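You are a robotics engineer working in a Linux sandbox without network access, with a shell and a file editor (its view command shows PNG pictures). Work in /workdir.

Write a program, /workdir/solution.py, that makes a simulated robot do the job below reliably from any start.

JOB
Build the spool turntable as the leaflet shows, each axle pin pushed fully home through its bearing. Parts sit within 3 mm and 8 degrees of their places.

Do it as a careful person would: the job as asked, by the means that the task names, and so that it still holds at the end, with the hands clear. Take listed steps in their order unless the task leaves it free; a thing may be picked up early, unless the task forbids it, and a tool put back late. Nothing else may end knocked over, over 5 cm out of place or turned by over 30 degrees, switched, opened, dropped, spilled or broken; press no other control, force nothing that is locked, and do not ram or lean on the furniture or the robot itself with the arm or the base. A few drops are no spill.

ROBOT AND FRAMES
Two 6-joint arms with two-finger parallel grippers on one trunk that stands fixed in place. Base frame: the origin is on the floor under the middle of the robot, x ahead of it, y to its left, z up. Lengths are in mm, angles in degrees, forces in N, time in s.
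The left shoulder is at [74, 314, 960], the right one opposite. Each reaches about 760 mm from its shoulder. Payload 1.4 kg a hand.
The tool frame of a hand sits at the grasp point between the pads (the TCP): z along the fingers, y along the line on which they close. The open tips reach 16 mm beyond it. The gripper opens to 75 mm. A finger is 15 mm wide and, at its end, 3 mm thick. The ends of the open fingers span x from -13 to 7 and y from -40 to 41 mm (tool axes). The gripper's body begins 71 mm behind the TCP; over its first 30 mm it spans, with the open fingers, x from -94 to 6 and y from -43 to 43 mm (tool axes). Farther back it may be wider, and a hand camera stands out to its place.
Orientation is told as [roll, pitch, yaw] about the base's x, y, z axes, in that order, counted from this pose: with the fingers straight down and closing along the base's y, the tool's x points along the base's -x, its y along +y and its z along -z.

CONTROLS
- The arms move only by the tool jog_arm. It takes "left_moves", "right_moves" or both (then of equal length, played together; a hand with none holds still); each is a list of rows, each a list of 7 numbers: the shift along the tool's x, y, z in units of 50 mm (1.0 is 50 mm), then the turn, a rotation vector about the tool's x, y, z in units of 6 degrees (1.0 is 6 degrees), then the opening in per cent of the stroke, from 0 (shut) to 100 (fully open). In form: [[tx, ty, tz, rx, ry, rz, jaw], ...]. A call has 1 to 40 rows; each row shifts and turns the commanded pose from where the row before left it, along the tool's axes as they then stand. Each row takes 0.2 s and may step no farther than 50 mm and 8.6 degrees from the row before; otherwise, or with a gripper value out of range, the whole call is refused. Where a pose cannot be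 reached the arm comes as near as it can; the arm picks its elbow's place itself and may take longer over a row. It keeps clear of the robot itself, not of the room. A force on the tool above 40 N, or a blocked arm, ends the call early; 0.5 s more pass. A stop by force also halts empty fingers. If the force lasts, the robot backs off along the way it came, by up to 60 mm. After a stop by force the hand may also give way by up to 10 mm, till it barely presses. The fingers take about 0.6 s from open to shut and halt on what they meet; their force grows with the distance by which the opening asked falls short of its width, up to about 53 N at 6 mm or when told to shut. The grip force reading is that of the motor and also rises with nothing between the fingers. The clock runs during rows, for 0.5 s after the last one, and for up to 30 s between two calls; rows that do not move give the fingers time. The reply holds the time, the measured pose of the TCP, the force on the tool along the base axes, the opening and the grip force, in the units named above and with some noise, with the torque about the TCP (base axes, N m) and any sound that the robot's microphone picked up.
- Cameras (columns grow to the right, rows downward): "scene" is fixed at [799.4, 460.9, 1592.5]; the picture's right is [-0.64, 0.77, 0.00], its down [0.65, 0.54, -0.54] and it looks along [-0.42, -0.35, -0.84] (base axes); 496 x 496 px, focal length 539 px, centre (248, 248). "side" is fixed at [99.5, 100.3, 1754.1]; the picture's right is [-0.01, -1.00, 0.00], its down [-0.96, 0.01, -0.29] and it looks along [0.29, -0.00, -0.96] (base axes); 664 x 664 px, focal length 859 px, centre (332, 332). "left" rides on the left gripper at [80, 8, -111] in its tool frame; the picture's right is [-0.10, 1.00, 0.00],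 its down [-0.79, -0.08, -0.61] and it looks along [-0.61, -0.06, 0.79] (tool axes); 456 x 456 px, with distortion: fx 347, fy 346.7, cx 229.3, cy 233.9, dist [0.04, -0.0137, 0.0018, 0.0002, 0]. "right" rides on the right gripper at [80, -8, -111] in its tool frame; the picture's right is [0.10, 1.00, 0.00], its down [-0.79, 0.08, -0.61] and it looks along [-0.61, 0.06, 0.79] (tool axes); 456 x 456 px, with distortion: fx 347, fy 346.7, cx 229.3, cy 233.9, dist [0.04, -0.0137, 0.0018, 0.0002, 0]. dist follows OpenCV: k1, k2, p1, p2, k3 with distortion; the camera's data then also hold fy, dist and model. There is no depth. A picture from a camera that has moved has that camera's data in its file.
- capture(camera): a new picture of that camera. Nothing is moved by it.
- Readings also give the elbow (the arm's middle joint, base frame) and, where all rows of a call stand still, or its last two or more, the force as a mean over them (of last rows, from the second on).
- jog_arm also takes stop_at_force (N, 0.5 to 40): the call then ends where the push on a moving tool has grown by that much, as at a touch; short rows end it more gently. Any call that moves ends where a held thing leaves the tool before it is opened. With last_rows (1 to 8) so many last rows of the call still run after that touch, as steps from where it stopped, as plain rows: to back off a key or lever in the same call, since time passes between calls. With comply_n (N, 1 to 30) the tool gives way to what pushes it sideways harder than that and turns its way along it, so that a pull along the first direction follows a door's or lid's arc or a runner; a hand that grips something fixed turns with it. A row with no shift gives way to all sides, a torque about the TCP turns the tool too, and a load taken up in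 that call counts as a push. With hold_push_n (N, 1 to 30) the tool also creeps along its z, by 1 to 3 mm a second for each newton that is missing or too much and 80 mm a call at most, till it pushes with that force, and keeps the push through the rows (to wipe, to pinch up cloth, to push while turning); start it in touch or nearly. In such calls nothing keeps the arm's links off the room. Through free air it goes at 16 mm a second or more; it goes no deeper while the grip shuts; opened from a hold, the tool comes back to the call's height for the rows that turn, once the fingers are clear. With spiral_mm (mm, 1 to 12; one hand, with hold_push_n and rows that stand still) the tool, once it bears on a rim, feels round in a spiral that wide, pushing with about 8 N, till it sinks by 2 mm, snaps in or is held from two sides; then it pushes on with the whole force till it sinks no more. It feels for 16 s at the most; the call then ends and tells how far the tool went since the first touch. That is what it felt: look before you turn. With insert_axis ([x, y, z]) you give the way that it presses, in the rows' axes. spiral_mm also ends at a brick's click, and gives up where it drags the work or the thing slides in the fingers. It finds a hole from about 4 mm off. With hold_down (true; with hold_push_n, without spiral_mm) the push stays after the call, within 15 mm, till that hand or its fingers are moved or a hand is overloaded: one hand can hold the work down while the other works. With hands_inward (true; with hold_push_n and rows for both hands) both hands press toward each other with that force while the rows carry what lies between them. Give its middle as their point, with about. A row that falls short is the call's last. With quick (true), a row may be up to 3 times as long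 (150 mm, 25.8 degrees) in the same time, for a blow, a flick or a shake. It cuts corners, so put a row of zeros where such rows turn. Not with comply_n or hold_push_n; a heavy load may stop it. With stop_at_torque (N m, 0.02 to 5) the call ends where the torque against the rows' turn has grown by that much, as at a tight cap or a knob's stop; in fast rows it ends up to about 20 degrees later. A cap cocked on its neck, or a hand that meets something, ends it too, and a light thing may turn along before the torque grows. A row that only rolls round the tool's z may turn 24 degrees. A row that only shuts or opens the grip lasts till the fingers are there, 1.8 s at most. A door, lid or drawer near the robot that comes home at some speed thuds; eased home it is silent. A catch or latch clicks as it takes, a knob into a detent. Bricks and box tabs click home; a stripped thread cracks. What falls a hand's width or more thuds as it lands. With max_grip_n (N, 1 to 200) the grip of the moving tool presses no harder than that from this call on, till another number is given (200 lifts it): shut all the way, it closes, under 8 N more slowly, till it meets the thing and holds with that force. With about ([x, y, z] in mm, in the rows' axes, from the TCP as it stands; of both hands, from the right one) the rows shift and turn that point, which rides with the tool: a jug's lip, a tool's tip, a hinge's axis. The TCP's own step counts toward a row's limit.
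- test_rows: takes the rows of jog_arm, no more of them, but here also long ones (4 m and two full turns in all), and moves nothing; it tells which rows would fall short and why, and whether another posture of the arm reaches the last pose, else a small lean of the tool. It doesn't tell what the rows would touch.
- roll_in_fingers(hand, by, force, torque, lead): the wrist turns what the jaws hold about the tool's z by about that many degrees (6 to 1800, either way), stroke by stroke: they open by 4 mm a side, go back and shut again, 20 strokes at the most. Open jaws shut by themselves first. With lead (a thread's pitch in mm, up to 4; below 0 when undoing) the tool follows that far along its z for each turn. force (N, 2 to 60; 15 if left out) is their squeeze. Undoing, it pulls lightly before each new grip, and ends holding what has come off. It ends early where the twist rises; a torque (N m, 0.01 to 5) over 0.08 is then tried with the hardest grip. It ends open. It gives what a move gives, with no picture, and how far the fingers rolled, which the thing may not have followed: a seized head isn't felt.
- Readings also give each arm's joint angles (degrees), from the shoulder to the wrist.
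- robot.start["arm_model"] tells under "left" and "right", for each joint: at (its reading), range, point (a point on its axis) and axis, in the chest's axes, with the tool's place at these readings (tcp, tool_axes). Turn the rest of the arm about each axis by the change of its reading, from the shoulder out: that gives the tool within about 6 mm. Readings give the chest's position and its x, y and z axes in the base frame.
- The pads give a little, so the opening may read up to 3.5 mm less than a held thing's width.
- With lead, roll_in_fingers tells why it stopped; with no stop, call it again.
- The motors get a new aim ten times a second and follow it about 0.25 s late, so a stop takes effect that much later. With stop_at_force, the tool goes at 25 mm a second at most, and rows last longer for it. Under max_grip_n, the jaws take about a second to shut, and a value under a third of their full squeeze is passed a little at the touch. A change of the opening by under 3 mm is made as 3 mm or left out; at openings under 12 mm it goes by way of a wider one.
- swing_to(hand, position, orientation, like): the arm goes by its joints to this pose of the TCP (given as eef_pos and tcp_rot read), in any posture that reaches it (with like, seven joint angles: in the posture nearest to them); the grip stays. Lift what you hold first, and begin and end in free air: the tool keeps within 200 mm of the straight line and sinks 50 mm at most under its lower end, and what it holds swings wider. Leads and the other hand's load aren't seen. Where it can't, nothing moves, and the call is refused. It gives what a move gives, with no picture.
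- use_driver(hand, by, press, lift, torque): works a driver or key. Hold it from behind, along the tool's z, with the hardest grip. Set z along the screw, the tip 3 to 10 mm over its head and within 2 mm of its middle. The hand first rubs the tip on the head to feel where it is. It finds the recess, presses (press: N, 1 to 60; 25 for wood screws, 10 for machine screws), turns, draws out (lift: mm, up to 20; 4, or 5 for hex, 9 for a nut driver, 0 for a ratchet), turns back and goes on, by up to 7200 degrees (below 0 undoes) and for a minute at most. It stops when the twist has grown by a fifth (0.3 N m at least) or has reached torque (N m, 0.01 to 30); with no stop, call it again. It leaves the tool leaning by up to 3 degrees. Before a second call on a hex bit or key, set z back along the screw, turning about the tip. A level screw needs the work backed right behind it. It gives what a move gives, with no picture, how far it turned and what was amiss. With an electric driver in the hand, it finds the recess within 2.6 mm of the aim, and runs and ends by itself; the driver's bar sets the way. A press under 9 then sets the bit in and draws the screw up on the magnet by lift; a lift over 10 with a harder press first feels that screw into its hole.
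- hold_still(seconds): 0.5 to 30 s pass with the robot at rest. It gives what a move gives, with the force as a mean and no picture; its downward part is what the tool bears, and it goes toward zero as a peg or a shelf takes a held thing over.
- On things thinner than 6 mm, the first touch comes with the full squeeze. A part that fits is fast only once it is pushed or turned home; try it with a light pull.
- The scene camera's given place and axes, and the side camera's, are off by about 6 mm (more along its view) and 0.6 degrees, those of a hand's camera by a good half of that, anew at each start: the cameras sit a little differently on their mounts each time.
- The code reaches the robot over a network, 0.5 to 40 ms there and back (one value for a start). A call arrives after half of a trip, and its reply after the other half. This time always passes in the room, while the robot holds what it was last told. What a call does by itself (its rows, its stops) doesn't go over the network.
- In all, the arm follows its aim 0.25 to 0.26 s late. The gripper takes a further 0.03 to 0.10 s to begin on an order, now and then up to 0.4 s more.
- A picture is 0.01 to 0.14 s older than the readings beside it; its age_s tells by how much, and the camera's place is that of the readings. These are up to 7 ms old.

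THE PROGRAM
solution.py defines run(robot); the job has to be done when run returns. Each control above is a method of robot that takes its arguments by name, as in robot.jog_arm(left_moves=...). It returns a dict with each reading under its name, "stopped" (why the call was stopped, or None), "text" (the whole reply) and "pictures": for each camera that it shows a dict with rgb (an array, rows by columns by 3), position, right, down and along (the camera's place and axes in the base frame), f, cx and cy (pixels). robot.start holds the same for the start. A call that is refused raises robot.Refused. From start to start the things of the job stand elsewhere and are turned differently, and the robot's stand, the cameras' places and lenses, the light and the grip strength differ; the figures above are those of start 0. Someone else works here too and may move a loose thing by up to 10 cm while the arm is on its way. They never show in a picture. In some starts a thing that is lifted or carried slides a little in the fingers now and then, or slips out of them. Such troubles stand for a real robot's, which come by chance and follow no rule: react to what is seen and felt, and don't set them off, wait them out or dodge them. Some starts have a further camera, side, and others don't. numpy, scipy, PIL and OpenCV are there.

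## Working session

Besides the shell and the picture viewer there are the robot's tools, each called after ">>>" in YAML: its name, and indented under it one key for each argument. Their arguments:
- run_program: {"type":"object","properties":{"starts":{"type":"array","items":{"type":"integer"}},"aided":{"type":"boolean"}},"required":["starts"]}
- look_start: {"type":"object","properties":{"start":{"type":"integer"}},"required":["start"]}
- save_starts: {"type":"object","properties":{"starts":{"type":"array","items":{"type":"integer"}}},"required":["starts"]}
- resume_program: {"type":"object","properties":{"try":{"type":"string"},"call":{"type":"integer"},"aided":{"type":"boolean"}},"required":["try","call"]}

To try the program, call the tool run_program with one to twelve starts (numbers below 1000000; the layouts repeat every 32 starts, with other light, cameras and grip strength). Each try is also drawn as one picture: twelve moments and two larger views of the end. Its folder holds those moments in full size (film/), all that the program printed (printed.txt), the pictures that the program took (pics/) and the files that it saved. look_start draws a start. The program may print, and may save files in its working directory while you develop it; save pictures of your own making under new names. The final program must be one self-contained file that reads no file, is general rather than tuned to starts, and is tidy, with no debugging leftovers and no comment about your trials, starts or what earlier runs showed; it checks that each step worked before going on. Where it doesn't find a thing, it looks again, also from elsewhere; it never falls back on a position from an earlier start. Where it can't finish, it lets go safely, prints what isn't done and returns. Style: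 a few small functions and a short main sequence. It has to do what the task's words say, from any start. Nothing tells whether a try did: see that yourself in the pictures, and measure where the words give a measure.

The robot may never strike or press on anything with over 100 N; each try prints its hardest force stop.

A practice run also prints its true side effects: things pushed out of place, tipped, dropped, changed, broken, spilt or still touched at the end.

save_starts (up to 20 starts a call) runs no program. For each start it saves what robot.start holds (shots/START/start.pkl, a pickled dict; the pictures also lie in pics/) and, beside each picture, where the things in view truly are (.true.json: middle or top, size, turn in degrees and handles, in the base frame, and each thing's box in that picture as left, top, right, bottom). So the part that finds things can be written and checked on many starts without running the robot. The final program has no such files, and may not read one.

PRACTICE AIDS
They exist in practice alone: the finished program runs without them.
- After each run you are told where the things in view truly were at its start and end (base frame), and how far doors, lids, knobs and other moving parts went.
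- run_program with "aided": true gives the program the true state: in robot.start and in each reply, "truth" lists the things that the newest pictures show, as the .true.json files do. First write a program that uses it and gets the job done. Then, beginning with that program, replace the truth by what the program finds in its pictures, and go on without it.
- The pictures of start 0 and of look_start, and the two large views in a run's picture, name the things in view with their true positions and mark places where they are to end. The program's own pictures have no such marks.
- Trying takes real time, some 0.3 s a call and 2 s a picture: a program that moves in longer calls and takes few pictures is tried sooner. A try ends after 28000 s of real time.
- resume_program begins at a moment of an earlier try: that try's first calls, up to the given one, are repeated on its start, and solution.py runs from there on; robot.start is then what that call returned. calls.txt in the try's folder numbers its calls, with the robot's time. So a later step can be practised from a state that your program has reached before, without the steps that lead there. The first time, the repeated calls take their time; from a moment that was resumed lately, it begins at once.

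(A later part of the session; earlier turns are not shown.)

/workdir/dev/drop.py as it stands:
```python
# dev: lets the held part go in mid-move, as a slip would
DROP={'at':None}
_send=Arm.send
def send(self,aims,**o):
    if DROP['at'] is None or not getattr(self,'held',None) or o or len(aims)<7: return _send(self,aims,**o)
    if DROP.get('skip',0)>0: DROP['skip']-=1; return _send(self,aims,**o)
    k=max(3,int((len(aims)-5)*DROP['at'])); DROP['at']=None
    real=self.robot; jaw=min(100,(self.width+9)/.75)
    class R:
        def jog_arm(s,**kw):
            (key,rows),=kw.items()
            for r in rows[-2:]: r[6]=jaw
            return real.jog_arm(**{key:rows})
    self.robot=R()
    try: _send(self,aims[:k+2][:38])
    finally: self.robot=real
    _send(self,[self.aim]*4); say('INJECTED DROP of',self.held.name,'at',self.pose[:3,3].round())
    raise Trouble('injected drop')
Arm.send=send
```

View /tmp/a.png

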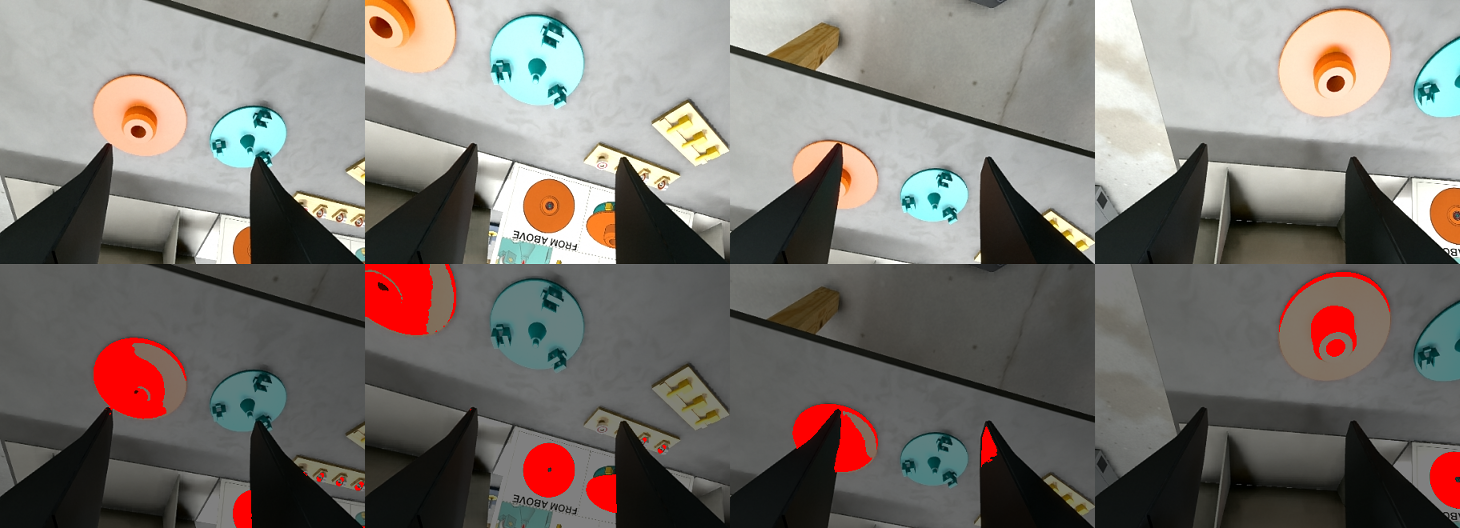

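```bash
cd /workdir; wc -l src/*.py dev/*.py; cat mk.sh
```

```text
    67 src/a_geometry.py
   137 src/b_shapes.py
   209 src/c_vision.py
   148 src/d_arm.py
   192 src/e_hands.py
   313 src/f_steps.py
    30 src/g_main.py
    19 dev/a2.py
    15 dev/a4.py
    13 dev/a4b.py
    17 dev/a5.py
    21 dev/bundle.py
    31 dev/cal_base.py
     8 dev/cal_base2.py
    46 dev/cal_fing.py
    43 dev/cal_rest.py
    23 dev/cal_rest2.py
    19 dev/drop.py
    32 dev/ds.py
    29 dev/dv.py
    29 dev/e1.py
    14 dev/e2.py
    59 dev/e3.py
    17 dev/e4.py
    22 dev/e5.py
    14 dev/e6.py
     9 dev/e7.py
    17 dev/hs.py
    35 dev/lib0.py
    71 dev/lib1.py
    10 dev/m1.py
    24 dev/m2.py
    21 dev/m3.py
    16 dev/mont.py
    10 dev/pins.py
    17 dev/plot.py
    22 dev/reach.py
     9 dev/sub.py
    10 dev/sumry.py
    17 dev/t1.py
    23 dev/t2.py
    11 dev/t3.py
    24 dev/t4.py
    17 dev/t5.py
    12 dev/t6.py
    30 dev/t7.py
     8 dev/t8.py
    98 dev/trace.py
     7 dev/tru.py
   114 dev/vis.py
    12 dev/x1.py
    23 dev/x2.py
    12 dev/zoom.py
  2246 total
#!/bin/bash
cat src/[a-g]_*.py dev/trace.py dev/drop.py dev/$1.py > solution.py && python3 -c "import ast;ast.parse(open('solution.py').read())"
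```

```bash
cd /workdir; cat src/a_geometry.py src/b_shapes.py src/c_vision.py
```

```text
"""Builds the spool turntable: three upright bearings, three axle pins, the centre bearing, the platter.

Every part is found by fitting its edges in the pictures of the hand cameras, and each hand is steered
by what it sees. Lengths are in mm, angles in degrees, poses are 4x4 matrices.
"""
from functools import lru_cache
from itertools import product

import cv2
import numpy as np
from numpy.linalg import inv, norm
from scipy.spatial import ConvexHull
from scipy.spatial.transform import Rotation

TABLE = 730.0


class Trouble(Exception):
    """A step did not work out."""


# ---------------------------------------------------------------- poses

def frame(rotation, place):
    pose = np.eye(4)
    pose[:3, :3], pose[:3, 3] = rotation, place
    return pose


def twist(six):
    """The pose of a shift and a rotation vector."""
    return frame(cv2.Rodrigues(np.radians(np.array(six[3:], float)))[0], six[:3])


def untwist(pose):
    return np.r_[pose[:3, 3], Rotation.from_matrix(pose[:3, :3]).as_rotvec(degrees=True)]


def at(x=0, y=0, z=0, yaw=0):
    return twist([x, y, z, 0, 0, yaw])


def pitched(angle):
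    return twist([0, 0, 0, 0, angle, 0])


def apply(pose, points):
    return np.asarray(points, float) @ pose[:3, :3].T + pose[:3, 3]


def direction(vector):
    return np.degrees(np.arctan2(vector[1], vector[0]))


def wrap(angle, period=360):
    return (angle + period / 2) % period - period / 2


def hand(place, heading, lean):
    """The tool pose whose fingers point down, tilted by `lean` toward `heading`."""
    return at(*place, heading) @ pitched(180 - lean)


def raised(pose, height):
    return at(z=height) @ pose


# ---------------------------------------------------------------- shapes of the parts

def box(xs, ys, zs):
    return np.array(list(product(xs, ys, zs)), float)


def lathe(profile, corners=32):
    """Points of a body of revolution about z, from (radius, height) pairs."""
    turn = np.arange(corners) * 2 * np.pi / corners
    return np.vstack([np.c_[r * np.cos(turn), r * np.sin(turn), np.full(corners, z)] for r, z in profile])


class Shape:
    """The edges of convex bodies and of rings (pose, radius) on their faces; `screens` are bodies that hide them."""

    def __init__(self, name, colour, hulls, rings=(), gap=1.0, symmetry=360, screens=()):
        self.name, self.colour, self.hulls, self.rings, self.symmetry = name, colour, hulls, rings, symmetry
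        self.radius = max(norm(hull[:, :2], axis=1).max() for hull in hulls)
        self.faces = [np.unique(ConvexHull(corners).equations.round(5), axis=0) for corners in (*hulls, *screens)]
        edges = []
        for corners in hulls:
            hull = ConvexHull(corners)
            normals = hull.equations[:, :3]
            edges += [(*corners[np.delete(hull.simplices[f], k)], normals[f], normals[g])
                      for (f, k), g in np.ndenumerate(hull.neighbors) if g > f and normals[f] @ normals[g] < 0.99995]
        for pose, radius in rings:
            points = apply(pose, lathe([(radius, 0.01)], 24))
            edges += [(a, b, pose[:3, 2], pose[:3, 2] / 2) for a, b in zip(points, np.roll(points, 1, axis=0))]
        samples = []
        for a, b, one, other in edges:
            count = max(1, round(norm(b - a) / gap))
            samples += [(a + (b - a) * (i + 0.5) / count, (b - a) / norm(b - a), one, other) for i in range(count)]
        self.points, self.tangents, self.one, self.other = np.array(samples).transpose(1, 0, 2)

    def visible(self, eye, outline=False):
        """Indices of the edge points seen from `eye`, or of those on the outline alone."""
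        rays = self.points - eye
        one, other = (self.one * rays).sum(1) < 0, (self.other * rays).sum(1) < 0
        sharp = (self.one * self.other).sum(1) < 0.9
        index = np.flatnonzero((one != other) | (one & sharp & (not outline)))
        for faces in self.faces:
            slope = rays[index] @ faces[:, :3].T + 1e-9
            hit = -(faces[:, :3] @ eye + faces[:, 3] + 0.05) / slope
            enter, leave = np.where(slope < 0, hit, 0).max(1), np.where(slope > 0, hit, np.inf).min(1)
            index = index[(enter >= leave) | ((enter > 1) & (not outline))]
        return index


def base_shape():
    hulls = [lathe([(60, 0), (60, 4), (59, 5)], 96), lathe([(12, 5), (6, 23)]), lathe([(6, 23), (6, 28)]),
             lathe([(3.9, 28), (3.9, 36), (2.9, 37)], 24)]
    rings = []
    for fork in FORKS:
        for side in (-1, 1):
            wall = [(10 + (side < 0), -12), (10 + (side < 0), 7), (5, 7), (4, 6), (4, -12)]
            hulls += [apply(fork, [(side * x, y, z) for x, z in wall for y in (-8, 8)]),
                      apply(fork, box((-4, 4), (side * 10.5, side * 13), (-12, -5.35)))]
        rings += [(fork @ at(x) @ pitched(90 * side), radius)
                  for x, side, radius in ((10, 1, 5.2), (4, -1, 4.2), (-4, 1, 5.2), (-11, -1, 4.2))]
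    return Shape("base", "teal", hulls, rings, symmetry=120)


def stand_shape():
    rails = [apply(slot, box((-13, 13), (side * 4.3, side * 8.2), (-12, -5))) for slot in SLOTS for side in (-1, 1)]
    pedestal = apply(PEDESTAL, lathe([(6, -13.5), (6, -3.5)]))
    return Shape("bearing stand", "wood", [box((-90, 90), (-25, 25), (0, 8)), *rails, pedestal], gap=1.5)


def pin_shape():
    """A pin lies along x, with the middle of its head at the origin."""
    shank = apply(pitched(90), lathe([(3.8, 7), (3.8, 27), (2.6, 28.1)], 24))
    return Shape("pin", "yellow", [box(*[(-6.75, 6.75)] * 3), shank], gap=0.7)


def bearing_shape(name, pose):
    rings = [(pose @ pitched(turn) @ at(z=3.5), radius) for turn in (0, 180) for radius in (9.3, 6.1, 4)]
    return Shape(name, "red", [apply(pose, lathe([(10.9, -3.4), (10.9, 3.4)], 48))], rings, symmetry=1)


@lru_cache
def finger_shape(width):
    tip = [(6.25, 0.1, 14.3), (6.25, 2.8, 14.3), (-5.8, -0.2, 13), (-5.8, 2.8, 13), (6.6, 7.5, -13),
           (6.6, 1.5, -13), (-40, 1.2, -26), (-40, 4, -26)]
    root = [(6.6, 7.5, -13), (6.6, 2, -13), (6.9, 22.6, -50), (6.9, 3, -50), (-30, 3, -45), (-20, 3, -20)]
    return Shape("fingers", "dark", [np.add(part, (0, width / 2, 0)) * (1, side, 1)
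                                     for part in (tip, root) for side in (-1, 1)])


@lru_cache
def hand_shape(width):
    """The fingers with the gripper's body and its camera, roughly."""
    finger = np.vstack([box((-3, 7), (0, 3), (15,)), box((-94, 7), (0, 28), (-71,))]) + (0, width / 2, 0)
    camera = apply(at(*CAMERA) @ pitched(-38), box(*[(-20, 20)] * 3))
    return Shape("hand", "dark", [finger, finger * (1, -1, 1), box((-94, 7), (-43, 43), (-71, -130)), camera], gap=99)


class Seat:
    """A place for a small part on a large one, and whether the part is there."""

    def __init__(self, holder, part, pose):
        self.holder, self.part, self.pose, self.filled = holder, part, pose, holder is not BASE
        screens = [apply(inv(pose), hull) for hull in holder.hulls]
        self.shape = Shape(part.name, part.colour, part.hulls, part.rings, 0.7, screens=screens)


@lru_cache
def assembly(holder, seats):
    """A large part together with the small parts in these seats."""
    hulls = [apply(seat.pose, hull) for seat in seats for hull in seat.part.hulls]
    rings = [(seat.pose @ pose, radius) for seat in seats for pose, radius in seat.part.rings]
    return Shape(holder.name, holder.colour, [*holder.hulls, *hulls], [*holder.rings, *rings])


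def loaded(holder):
    return assembly(holder, tuple(seat for seat in SEATS if seat.holder is holder and seat.filled))


CAMERA = np.array([80, 0, -111])    # in the tool's axes

# The origins of the large parts lie on the table. A fork's x points outward.
FORKS = [at(yaw=turn) @ at(46, 0, 17) for turn in (0, 120, 240)]
SLOTS = [at(x, 0, 20, 90) for x in (24, -22, -68)]
PEDESTAL = at(68, 0, 21.5)

BASE, STAND, PIN = base_shape(), stand_shape(), pin_shape()
WHEEL = bearing_shape("upright bearing", twist([0, 0, 0, 90, 0, 0]))
BEARING = bearing_shape("flat bearing", at())
BOARD = Shape("pin board", "wood", [box((-70, 70), (-28, 28), (0, 8)), box((-70, 70), (8.3, 16.2), (8, 11))], gap=1.5)
PLATTER = Shape("platter", "orange", [lathe([(70, 0), (70, 4)], 96), lathe([(25, 4), (25, 27), (21, 33)], 48)],
                [(at(z=33), 11.2)], symmetry=1)

STOCK = [*(Seat(STAND, WHEEL, slot) for slot in SLOTS), Seat(STAND, BEARING, PEDESTAL),
         *(Seat(BOARD, PIN, at(x, -10, 15, 90)) for x in (46, -46, 0))]
WHEEL_SEATS = [Seat(BASE, WHEEL, fork @ at(yaw=90)) for fork in FORKS]
PIN_SEATS = [Seat(BASE, PIN, fork @ at(17, 0, 0, 180)) for fork in FORKS]
POST = Seat(BASE, BEARING, at(z=31.5))
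SEATS = [*STOCK, *WHEEL_SEATS, *PIN_SEATS, POST]
# ---------------------------------------------------------------- pictures

COLOURS = {"teal": (160, 200, 0.17), "orange": (10, 32, 0.3), "wood": (30, 75, 0.11),
           "yellow": (36, 66, 0.24), "red": (-25, 12, 0.2)}    # hue from, hue to, least saturation
WIDE = (7, 5, 4, 3, 2, 1.5)                                   # how far (pixels) each round of a wide fit seeks an edge


def sample(image, pixels):
    pixels = pixels.astype(np.float32)
    return cv2.remap(image, pixels[..., 0], pixels[..., 1], cv2.INTER_LINEAR)


def white_point(image):
    """The commonest pale tint, which is that of the grey table."""
    value = image.max(2)
    pale = np.vstack([image[(value > 50) & (value < 240) & (image.min(2) > 0.6 * value)][::9], np.ones(3)])
    tints = pale / pale.mean(1, keepdims=True)
    kinds, counts = np.unique((40 * tints).round(), axis=0, return_counts=True)
    return np.median(tints[norm(tints - kinds[counts.argmax()] / 40, axis=1) < 0.05], axis=0).astype(np.float32)


class View:
    """A hand camera's picture, with the camera's pose in the frame in which poses are wanted."""

    def __init__(self, picture, pose):
        self.pose = pose
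        self.lens = np.array([[picture["f"], 0, picture["cx"]], [0, picture["fy"], picture["cy"]], [0, 0, 1]])
        self.distortion = np.array(picture["dist"], float)
        self.image = cv2.GaussianBlur(picture["rgb"].astype(np.float32), (0, 0), 0.6)
        self.free = np.ones(self.image.shape[:2], np.float32)
        smooth = cv2.GaussianBlur(self.image, (0, 0), 0.8)
        self.hue, self.saturation, value = cv2.split(cv2.cvtColor(smooth / white_point(smooth), cv2.COLOR_RGB2HSV))
        self.dark = value < 0.2 * np.percentile(value, 95)

    def mask(self, colour):
        if colour == "dark":
            return self.dark.astype(np.float32)
        low, high, least = COLOURS[colour]
        return (((self.hue - low) % 360 < high - low) & (self.saturation > least) & ~self.dark).astype(np.float32)

    def share(self, colour, pose, points):
        """The share of these points that show the colour."""
        return float(sample(self.mask(colour), self.project(pose, points)[None]).mean())

    def project(self, pose, points):
        x, y, z = apply(inv(self.pose) @ pose, points).T
        x, y = x / np.maximum(z, 1), y / np.maximum(z, 1)
        k1, k2, p1, p2, k3 = self.distortion
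        r2 = np.minimum(x * x + y * y, 1.5)
        gain = 1 + r2 * (k1 + r2 * (k2 + r2 * k3)) + 2 * (p1 * y + p2 * x)
        return np.c_[x * gain + p2 * r2, y * gain + p1 * r2] * self.lens.diagonal()[:2] + self.lens[:2, 2]

    def hide(self, shape, pose):
        """Leaves out of all fits what this shape covers."""
        for hull in shape.hulls:
            outline = cv2.convexHull(self.project(pose, hull).clip(-2000, 2000).round().astype(np.int32))
            cv2.fillConvexPoly(self.free, outline, 0)
            cv2.polylines(self.free, [outline], True, 0, 3)

    def edges(self, shape, pose, reach, image, outline):
        """Model points, the picture edges nearest to them, the edges' normals and their weights."""
        index = shape.visible(apply(inv(pose), self.pose[:3, 3]), outline)
        index = index[sample(self.free, self.project(pose, shape.points)[None])[0, index] > 0.99]
        if len(index) < 12:
            return None
        points, pixels = shape.points[index], self.project(pose, shape.points[index])
        along = self.project(pose, points + 0.1 * shape.tangents[index]) - pixels
        normals = along[:, ::-1] * (1, -1) / (norm(along, axis=1, keepdims=True) + 1e-9)
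        offsets = np.arange(-reach - 1.5, reach + 1.6, 0.5)
        lines = pixels[:, None] + normals[:, None] * offsets[:, None]
        profiles, free = sample(image, lines).reshape(*lines.shape[:2], -1), sample(self.free, lines) > 0.99
        slope = norm(profiles[:, 2:] - profiles[:, :-2], axis=2) * (free[:, 2:] & free[:, :-2])
        a, b, c, offsets = slope[:, :-2], slope[:, 1:-1], slope[:, 2:], offsets[2:-2]
        peaks = b * ((b >= a) & (b > c) & (a > 0) & (c > 0)) * np.exp(-1.5 * (offsets / reach) ** 2)
        best = np.arange(len(index)), peaks.argmax(1)
        a, b, c = a[best], b[best], c[best]
        weights = np.clip((b - 3) / 12, 0, 1) * (peaks[best] > 0)
        offset = (offsets[best[1]] + 0.25 * (a - c) / np.minimum(a - 2 * b + c, -1e-6)) * (weights > 0)
        return points, pixels + normals * offset[:, None], normals, weights

    def fit(self, shape, guess, spread, reaches=(5, 4, 3, 2, 1.5), outline=False):
        """Draws the shape onto the picture's edges; gives its pose and the share of its edges that match."""
        image = 100 * cv2.GaussianBlur(self.mask(shape.colour), (0, 0), 1) if outline else self.image
        pose, prior = guess, np.diag(1 / np.square(spread))
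        for reach in reaches:
            found = self.edges(shape, pose, reach, image, outline)
            if found is None:
                return pose, 0.0
            points, targets, normals, weights = found
            for _ in range(4):
                misses = ((targets - self.project(pose, points)) * normals).sum(1)
                trust = 0.3 * weights / (1 + (misses / (0.3 * reach)) ** 2) / max(1, reach / 2) ** 2
                seen = inv(self.pose) @ pose
                spots = apply(seen, points)
                shifts = np.c_[normals, -(normals * spots[:, :2]).sum(1) / spots[:, 2]] @ seen[:3, :3]
                shifts *= self.lens[0, 0] / spots[:, 2:]
                slopes = np.c_[shifts, np.radians(np.cross(points, shifts))]
                pull = slopes.T @ (trust * misses) - prior @ untwist(inv(guess) @ pose)
                pose = pose @ twist(np.linalg.solve(slopes.T @ (slopes * trust[:, None]) + prior, pull))
        return pose, float(np.mean(weights * (abs(misses) < 0.8)) * min(1, len(points) / (3 * shape.radius)))

    def search(self, shape, guess, reach, turns=(0,)):
        """Slides the shape's silhouette over the plane of the guess to where it covers its colour best."""
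        cell, eye = shape.radius / 45, apply(inv(guess), self.pose[:3, 3])
        half, size = 75, 75 + int(reach / cell)
        grid = (np.indices((2 * size + 1,) * 2).T - size) * cell
        pixels = self.project(guess, np.c_[grid.reshape(-1, 2), np.zeros(grid.size // 2)]).reshape(grid.shape)
        colour, free = sample(self.mask(shape.colour) * self.free, pixels), sample(self.free * ~self.dark, pixels)
        best = -np.inf, guess
        for turn in turns:
            inside = np.zeros((2 * half + 1,) * 2, np.float32)
            for hull in shape.hulls:
                rays = apply(at(yaw=turn), hull) - eye
                shadow = (eye[:2] - rays[:, :2] * eye[2] / rays[:, 2:]) / cell + half
                cv2.fillConvexPoly(inside, cv2.convexHull(shadow.clip(-999, 999).round().astype(np.int32)), 1)
            around = cv2.dilate(inside, np.ones((13, 13))) - inside
            score = (cv2.matchTemplate(colour, 2 * inside - around, cv2.TM_CCORR)
                     - cv2.matchTemplate(free, inside, cv2.TM_CCORR)) / inside.sum()
            _, top, _, place = cv2.minMaxLoc(score)
            if top > best[0]:
                best = top, guess @ at(*(np.array(place) - size + half) * cell, 0, turn)
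        return best


def best_of(fits):
    return max(fits, key=lambda fit: fit[1], default=(None, 0))


def track(view, shape, guess, reach=40):
    """The pose of a large part that lies within `reach` mm of the guess, and how well it fits."""
    turn = 5 if shape.symmetry > 1 else 0.01

    def best(starts):
        return best_of(view.fit(loaded(shape), pose, (10, 10, 5, 1.5, 1.5, turn), WIDE) for pose in starts)

    roughs = [view.search(shape, raised(guess, rise), reach)[1] for rise in (0, -7, 7, -14, 14)]
    pose, quality = best([guess] + [view.fit(shape, rough, (10, 10, 4, 1.5, 1.5, turn), (14, 10, 7, 5, 3), outline=True)[0]
                                    for rough in roughs])
    for _ in range(3):
        ray = 0.05 * (pose - view.pose)[:3, 3]
        others = [at(yaw=-6), at(yaw=6)] if shape is BASE else [at(3), at(-3), at(0, 4), at(0, -4)]
        other, merit = best([at(*ray) @ pose, at(*-ray) @ pose] + [pose @ other for other in others])
        if merit < quality + 0.02:
            break
        pose, quality = other, merit
    return pose, quality


def load_seen(view, shape, pose):
    """How well each small part fits the picture at its place on this holder."""
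    return [view.fit(seat.shape, pose @ seat.pose, (1, 1, 1, 1, 1, 1), (2, 1.5))[1]
            for seat in STOCK if seat.holder is shape]


def discover(view, shape):
    """The pose of a large part that stands anywhere in plain view, however turned, or None."""
    holder, ray = shape in (STAND, BOARD), view.pose[:3, :3] @ (0, -0.3, 1)
    table = at(*view.pose[:3, 3] + ray * (TABLE - view.pose[2, 3]) / ray[2])
    score, pose = view.search(shape, table, 400, range(0, 180, 6) if holder else (0,))
    if score < 0.55:
        return None
    pose = view.fit(shape, view.search(shape, pose, 20)[1], (8, 8, 10, 2, 2, 5), (8, 6, 4, 3), outline=True)[0]
    fits = [view.fit(shape, pose @ at(yaw=turn), (4, 4, 6, 2, 2, 2), (3, 2, 1.5))
            for turn in range(0, shape.symmetry, 180 if holder else 5)]
    merits = [quality + sum(load_seen(view, shape, turned)) / 3 for turned, quality in fits]
    pose, quality = view.fit(shape, fits[np.argmax(merits)][0], (10, 10, 10, 3, 3, 5))
    if quality < 0.52 or view.search(shape, pose, 3)[0] < (0.85 if shape is PLATTER else 0.68):
        return None
    if holder:
        return pose if np.ptp(merits) > 0.1 and max(load_seen(view, shape, pose)) > 0.6 else None
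    return pose if pose[0, 3] < 690 else None    # farther off stands the leaflet with its drawings


def seen_in(view, seat, holder):
    """How far the part in this seat of a holder stands out of it, or None if it is not there."""
    home, pin = holder @ seat.pose, seat in PIN_SEATS
    starts = [twist([-gap, 0, 0, roll, 0, 0]) for gap in range(0, 18, 2) for roll in (-22, 0, 22)] if pin else [at()]
    spread = (2, 0.5, 0.5, 10, 1, 1) if pin else (1.5, 1.5, 1.5, 2, 2, 2)
    pose, quality = best_of(view.fit(seat.shape, home @ start, spread, (3, 2, 1.5)) for start in starts)
    shift = (inv(home) @ pose)[:3, 3]
    if pin:
        return -shift[0] if quality > 0.45 and view.share("yellow", pose, box(*[(-3, 0, 3)] * 3)) > 0.6 else None
    return norm(shift) if quality > 0.65 and norm(shift) < 2.5 else None


def blots(view, part, table):
    """The places just over the table at which blots of a small part's colour are seen."""
    mask = (view.mask(part.colour) * view.free).astype(np.uint8)
    if part is PIN:
        mask = cv2.erode(mask * (view.saturation > 0.42), np.ones((4, 4)))    # leaves out the wood
    _, _, sizes, centres = cv2.connectedComponentsWithStats(cv2.dilate(mask, np.ones((7, 7))))
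    for centre in centres[(sizes[:, 4] > 70) & (sizes[:, 4] < 5000)]:
        ray = view.pose[:3, :3] @ (*cv2.undistortPoints(centre, view.lens, view.distortion).ravel(), 1)
        if ray[2] < -0.05:
            yield view.pose[:3, 3] + ray * (table + 11 - view.pose[2, 3]) / ray[2]


def camera_mount(picture, tool, width):
    """The camera's pose in the tool, from where its own fingers stand in the picture."""
    axes = Rotation.from_matrix(np.c_[picture["right"], picture["down"], picture["along"]]).as_matrix()
    view = View(picture, inv(tool) @ frame(axes, picture["position"]))
    view.free[300:] = 0
    fingers, spread = finger_shape(round(width)), (4, 4, 4, 0.15, 0.15, 0.15)
    view.mask = lambda colour: np.log(view.image.max(2) + 10)
    fits = [view.fit(fingers, at(*start), spread, (9, 7, 5, 3, 2, 1.5), outline=True)
            for start in product((-5, 0, 5), (-4, 0, 4), (0,))]
    return inv(best_of(fits)[0]) @ view.pose
```

```bash
cd /workdir; cat src/d_arm.py src/e_hands.py
```

```text
# ---------------------------------------------------------------- arms

JOINTS = [0, 1, 3, 4, 5, 6]
FRICTION = np.array([0.4, 1.4, 0.85, 0.7, 0.55, 0.5])    # how far each joint trails its command
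SCATTER = np.array([0.25, 0.14, 0.16, 0.16, 0.11, 0.11])  # how exactly each joint can be set
STEADY_ELBOW = 52                                         # a straighter arm is slow to come to rest
TRUNK_FRONT, TRUNK_TOP = 200, 882                         # the camera has to stay before the trunk or above it


class Arm:
    """One arm: its kinematics, and moves that make up for the friction in its joints."""

    reply = None    # the newest readings, of both arms

    def __init__(self, robot, side):
        model, chest = robot.start["arm_model"][side], robot.start["chest position"]
        self.robot, self.side, Arm.reply = robot, side, robot.start
        self.zero, self.limits = np.array(model["at"])[JOINTS], np.array(model["range"])[JOINTS]
        self.pivots, self.axes = np.array(model["point"])[JOINTS] + chest, np.array(model["axis"])[JOINTS]
        self.axes /= norm(self.axes, axis=1, keepdims=True)
        axes = Rotation.from_matrix(np.transpose(model["tool_axes"])).as_matrix()
        self.tool = frame(axes, np.add(model["tcp"], chest))
        self.tilt = np.eye(3)    # how the tool is truly tilted from where it is read
        self.aim, self.jaw = self.joints, 100.0
        self.bias, self.band = np.zeros(6), FRICTION.copy()

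    @property
    def pose(self):
        turn = Rotation.from_euler("xyz", self.reply[self.side + "_tcp_rot"], degrees=True).as_matrix()
        return frame(self.tilt @ turn, self.reply[self.side + "_eef_pos"]) @ pitched(180)

    @property
    def joints(self):
        return self.solve(self.pose, np.array(self.reply[self.side + "_joint angles"])[JOINTS])[0]

    @property
    def width(self):
        return self.reply[self.side + "_gripper_width"]

    def facing(self, place):
        """The heading from the shoulder to a place."""
        return direction(np.subtract(place[:2], self.pivots[0, :2]))

    def forward(self, joints):
        """The tool pose at these joint angles, and its Jacobian in the tool's axes."""
        pose, axes, pivots = np.eye(4), [], []
        for axis, pivot, angle in zip(self.axes, self.pivots, np.radians(joints - self.zero)):
            axes.append(pose[:3, :3] @ axis)
            pivots.append(apply(pose, pivot))
            turn = cv2.Rodrigues(axis * angle)[0]
            pose = pose @ frame(turn, pivot - turn @ pivot)
        pose = pose @ self.tool
        shifts = np.radians(np.cross(axes, pose[:3, 3] - pivots))
        return pose, np.c_[shifts @ pose[:3, :3], axes @ pose[:3, :3]].T

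    def as_read(self, pose):
        return frame(self.tilt.T @ pose[:3, :3], pose[:3, 3])

    def solve(self, goal, joints, margin=0.0):
        """The joint angles that come nearest to the goal, and whether they reach it."""
        low, high = self.limits[:, 0] + margin, self.limits[:, 1] - margin
        high[2] -= 2 * margin
        for _ in range(40):
            pose, jacobian = self.forward(joints)
            error = untwist(inv(pose) @ self.as_read(goal))
            if norm(error) < 0.005:
                return joints, True
            step = np.linalg.solve(jacobian.T @ jacobian + 0.01 * np.eye(6), jacobian.T @ error)
            joints = np.clip(joints + step / max(1, abs(step).max() / 20), low, high)
        return joints, False

    def ease(self, *goals):
        """How well the arm reaches all these poses: 0 not at all, 1 with the elbow well bent."""
        bend = STEADY_ELBOW
        for goal in goals:
            joints, reached = self.solve(goal, np.array([-self.facing(goal[:3, 3]), 30, 100, 30, 90, 0]), 5)
            camera = apply(self.as_read(goal), CAMERA)
            if not reached or (camera[0] < TRUNK_FRONT and camera[2] < TRUNK_TOP):
                return 0
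            bend = min(bend, joints[2])
        return bend / STEADY_ELBOW

    def send(self, aims, **options):
        """Commands these joint angles in turn, a row each where the step allows it."""
        rows = []
        for aim in aims:
            step = untwist(inv(self.forward(self.aim)[0]) @ self.forward(aim)[0])
            count = int(max(norm(step[:3]) / 48, norm(step[3:]) / 8.4)) + 1
            turn = twist(step / count)[:3, :3]
            for i in range(count):
                shift = step[:3] / count @ np.linalg.matrix_power(turn, i)
                rows.append([float(v) for v in (*shift / 50, *step[3:] / count / 6, self.jaw)])
            self.aim = aim
        for i in range(0, len(rows), 40):
            Arm.reply = self.robot.jog_arm(**{self.side + "_moves": rows[i:i + 40]}, **options)
            if self.reply["stopped"] or "out of reach" in self.reply["text"]:
                self.aim = self.joints
                raise Trouble(self.reply["stopped"] or f"the {self.side} arm fell short")

    def drive(self, path, learn=(0, 0)):
        """Follows a path of joint angles, leading each moving joint by its friction."""
        steps = np.diff(path, axis=0)
        leads = np.sign(steps) * (np.ptp(path, axis=0) > 0.05) * self.band
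        rest = 9 if path[:, 2].min() < STEADY_ELBOW - 8 else 1
        aims = [path[0] + 0.8 * leads[0], *(path[1:] + leads), *[path[-1] + leads[-1]] * 3, *[path[-1]] * rest]
        self.send(aims + self.bias)
        short = np.clip(path[-1] - self.joints, -1.5, 1.5) * (leads[-1] != 0)
        self.bias = np.clip(self.bias + learn[0] * short, -2.5, 2.5)
        self.band = np.clip(self.band + learn[1] * short * np.sign(leads[-1]), 0.5 * FRICTION, 1.6 * FRICTION)

    def move(self, *goals, pace=30.0, touching=False):
        """Goes through the goals in straight lines, about `pace` mm a row, and eases into each."""
        path, start = [self.joints], self.pose
        for goal in goals:
            step = untwist(inv(start) @ goal)
            count = int(max(norm(step[:3]), 5 * norm(step[3:])) / pace) + 3
            for share in np.sin(np.linspace(-0.3, 0.5, count + 1)[1:] * np.pi):
                joints, reached = self.solve(start @ twist(step * (share + 0.809) / 1.809), path[-1], 2.5)
                path.append(joints)
            if not reached:
                raise Trouble(f"the {self.side} hand cannot reach {goal[:3, 3].round()}")
            start = goal
        self.drive(np.array(path), (0, 0) if touching else (0.7, 0.05))

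    def nudge(self, goal, point, tolerance):
        """Brings `point` (a pose in the tool) to where `goal` puts it, with as few joints as will do."""
        for _ in range(6):
            joints = self.joints
            there = self.forward(joints)[0] @ point
            error = untwist(inv(there) @ self.as_read(goal) @ point) / tolerance
            if abs(error).max() < 1:
                return
            effect = np.transpose([untwist(inv(there) @ self.forward(joints + unit)[0] @ point) / tolerance
                                   for unit in np.eye(6)])
            plans = []
            for used in np.array(list(product((0, 1), repeat=6))[1:]):
                step = np.linalg.lstsq(effect * used, error, rcond=None)[0] * used
                plans.append((norm(effect @ step - error) ** 2 + norm(effect * used * SCATTER) ** 2, step))
            step = min(plans, key=lambda plan: plan[0])[1]
            self.drive(joints + np.outer([0, 0.5, 0.85, 1], step), (0.35, 0.25))

    def grip(self, width, force=200):
        """Sets the opening (mm) and returns the width at which the fingers halt."""
        self.jaw = min(100.0, width / 0.75)
        self.send([self.aim] * (7 if width == 0 else 3), max_grip_n=force)
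        return self.width


# ---------------------------------------------------------------- seeing hands

TIP = np.array([4, 0, 14.5])    # the end of the fingers, in the tool's axes
LIFT = 60                       # how far over its work a hand travels
LEANS = (15, 20, 25, 30, 35, 40, 44)
PARKS = {"left": ((270, 380, 960), 0, 5), "right": ((270, -380, 960), 0, 5)}
VANTAGES = {"left": [((320, 220, 1000), 0, 10), ((350, 40, 1000), -20, 15), ((440, 180, 980), 0, 18),
                     ((250, 200, 1000), -10, 0), ((400, 330, 990), 0, 12), ((430, -40, 980), -20, 30)],
            "right": [((340, -190, 1000), 8, 10), ((390, -60, 990), 15, 18), ((270, -150, 1000), 10, 0),
                      ((420, -300, 990), 0, 14), ((300, -40, 1000), 25, 8)]}


def pinch(ahead, up, lean, heading=0):
    """The tool pose that has the ends of the fingers so far ahead of the origin and above it."""
    return at(yaw=heading) @ hand((ahead, 0, up), 0, lean) @ at(*-TIP)


class Hand(Arm):
    """An arm with its camera. Its readings are off by some degrees, so it keeps its own map of the parts."""

    def __init__(self, robot, side):
        super().__init__(robot, side)
        self.mount = self.held = self.taken = self.origin = None
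        self.known, self.missing = {}, {BASE, STAND, BOARD, PLATTER}
        self.focus = np.eye(4)     # the pose in the tool that is steered: the held part, or the thing to be gripped
        self.bridge = np.eye(4)    # from the other hand's map to this one's

    def look(self):
        picture = self.robot.capture(camera=self.side)["pictures"][self.side]
        if self.mount is None:
            self.mount = camera_mount(picture, self.as_read(self.pose), self.width)
        view = View(picture, self.pose @ self.mount)
        view.free[365:] = 0
        view.hide(finger_shape(round(self.width)), self.pose)
        if self.held:
            self.check_held(view)
        return view

    def check_held(self, view):
        """Follows the held part as it sits, or slides, between the fingers."""
        if self.width < 3:
            raise Trouble(f"the {self.held.name} has slipped out")
        spread = (1, 0.01, 1, 0.01, 3, 0.01)
        pose, quality = view.fit(self.held, self.pose @ self.taken, spread)
        if self.pose[2, 3] > TABLE + 75:
            down = -self.pose[2, :3] * (1, 0, 1)
            slides = [at(*down * drop) @ self.taken @ pitched(turn) for drop in range(-6, 10, 3) for turn in (-14, 0, 14)]
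            slid, merit = best_of(view.fit(self.held, self.pose @ slide, spread) for slide in slides)
            if merit > max(0.5, quality + 0.17):
                pose, self.taken = slid, inv(self.pose) @ slid
        self.focus = inv(self.pose) @ pose
        view.hide(self.held, pose)

    def level(self, view, pose):
        """Sets the map upright by a part that stands on the table, and gives that part's pose anew."""
        turn = twist([0, 0, 0, *np.degrees(np.cross(pose[:3, 2], (0, 0, 1)))])
        righting = at(*self.pose[:3, 3]) @ turn @ at(*-self.pose[:3, 3])
        self.tilt, view.pose = turn[:3, :3] @ self.tilt, righting @ view.pose
        return righting @ pose

    def locate(self, shape):
        """Finds in a new picture a large part that is about where it was last seen."""
        view = self.look()
        pose, quality = track(view, shape, self.known[shape])
        if quality < 0.4:
            self.missing.add(shape)
            raise Trouble(f"the {shape.name} is not where it was")
        self.known[shape] = pose if shape is PLATTER and pose[2, 3] > TABLE + 18 else self.level(view, pose)
        return view

    def survey(self, *shapes):
        """Looks over the table, from one place after another, till none of these large parts is missing."""
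        for vantage in VANTAGES[self.side] * 2:
            wanted = [shape for shape in shapes if shape in self.missing]
            if not wanted:
                return
            self.travel(hand(*vantage))
            view = self.look()
            for shape in wanted:
                pose = discover(view, shape)
                if pose is not None:
                    self.note(shape, self.level(view, pose))
        raise Trouble(f"the {wanted[0].name} is not to be seen")

    def note(self, shape, pose):
        """Enters a part in the map; the base keeps the order of its forks."""
        if shape is BASE and shape in self.known:
            pose = pose @ at(yaw=120 * round(direction((inv(pose) @ self.known[BASE])[:3, 0]) / 120))
        self.known[shape] = pose
        self.missing.discard(shape)

    def link(self, other):
        """Ties the two maps together at the base, which both hands have just seen."""
        turn = direction((inv(self.known[BASE]) @ other.known[BASE])[:3, 0])
        self.bridge = self.known[BASE] @ at(yaw=120 * round(turn / 120)) @ inv(other.known[BASE])
        other.bridge = inv(self.bridge)

    def adopt(self, other, shape):
        self.known[shape] = self.bridge @ other.known[shape]
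        self.missing.discard(shape)

    def rise(self):
        if self.pose[2, 3] < TABLE + 85:
            self.move(raised(self.pose, LIFT), pace=15)

    def travel(self, goal):
        self.rise()
        self.move(goal, pace=25 if self.held else 40)

    def park(self):
        self.travel(hand(*PARKS[self.side]))

    def choose(self, options, tools):
        """The first of the options whose tool poses the arm reaches best, also from above."""
        best = 0, None
        for option in options:
            ease = self.ease(*(raised(tool, height) for tool in tools(option) for height in (LIFT, 0)))
            best = max(best, (ease, option), key=lambda pair: pair[0])
            if ease == 1:
                break
        if not best[0]:
            raise Trouble(f"the {self.side} hand cannot reach its work")
        return best[1]

    def goal(self, shape, site):
        """The tool pose that puts the focus at a site of a large part."""
        return self.known[shape] @ site @ inv(self.focus)

    def miss(self, shape, site):
        """Where the focus stands in the axes of that site."""
        return untwist(inv(self.known[shape] @ site) @ self.pose @ self.focus)

    def come_over(self, shape, site):
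        """Travels to above a site of a large part, and looks at the part from there."""
        for _ in range(3):
            goal = self.goal(shape, site)
            self.travel(raised(goal, LIFT))
            view = self.locate(shape)
            if norm((self.goal(shape, site) - goal)[:3, 3]) < 30:
                return view
        raise Trouble(f"the {shape.name} does not stay in its place")

    def steer(self, shape, site, tolerance, above=8):
        """Moves till the picture shows the focus at the site, within a tolerance in the site's axes."""
        self.move(raised(self.goal(shape, site), above), pace=12)
        self.locate(shape)
        first = self.known[shape]
        for patience in (1, 1, 1, 1, 1.3, 1.3, 1.6, 1.6, 2, 2):
            miss = self.miss(shape, site)
            if (abs(miss) < patience * np.array(tolerance)).all():
                return
            if norm(miss[:3]) > 25 or norm((self.known[shape] - first)[:3, 3]) > 8:
                break
            if norm(miss[:3]) > 4:
                self.move(self.goal(shape, site), pace=4)
            self.nudge(self.goal(shape, site), self.focus, 0.75 * np.array(tolerance))
            self.locate(shape)
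        raise Trouble(f"the {self.side} hand did not get into line with the {shape.name}")

    def approach(self, shape, site, grips, opening, tolerance):
        """Brings the open fingers to a site, in the first of the grips that suits the arm."""
        self.focus = inv(self.choose(grips, lambda grip: [self.known[shape] @ site @ grip]))
        self.grip(opening)
        self.come_over(shape, site)
        self.steer(shape, site, tolerance)

    def check_grip(self, least, most):
        """Opens the fingers again unless what they have met is of this width."""
        if not least < self.width < most:
            self.grip(min(75, most + 15))
            raise Trouble(f"the {self.side} hand missed its grip")

    def hold(self, part, pose):
        """Notes that the part, seen at this pose, now sits squarely between the fingers."""
        seen = inv(self.pose) @ pose
        square = at(seen[0, 3], 0, seen[2, 3]) @ pitched(np.degrees(np.arctan2(seen[0, 2], seen[2, 2])))
        self.held, self.origin = part, self.pose
        self.focus = self.taken = square @ at(yaw=180 * (seen[:3, 0] @ square[:3, 0] < 0))

    def let_go(self, opening):
        self.grip(opening)
        self.held = None

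    def retire(self):
        """Sets down what the hand still holds where it came from, and gets out of the way."""
        if self.held:
            self.travel(raised(self.origin, LIFT))
            self.move(raised(self.origin, 3), pace=8, touching=True)
            self.let_go(min(75, self.width + 20))
        self.park()
```

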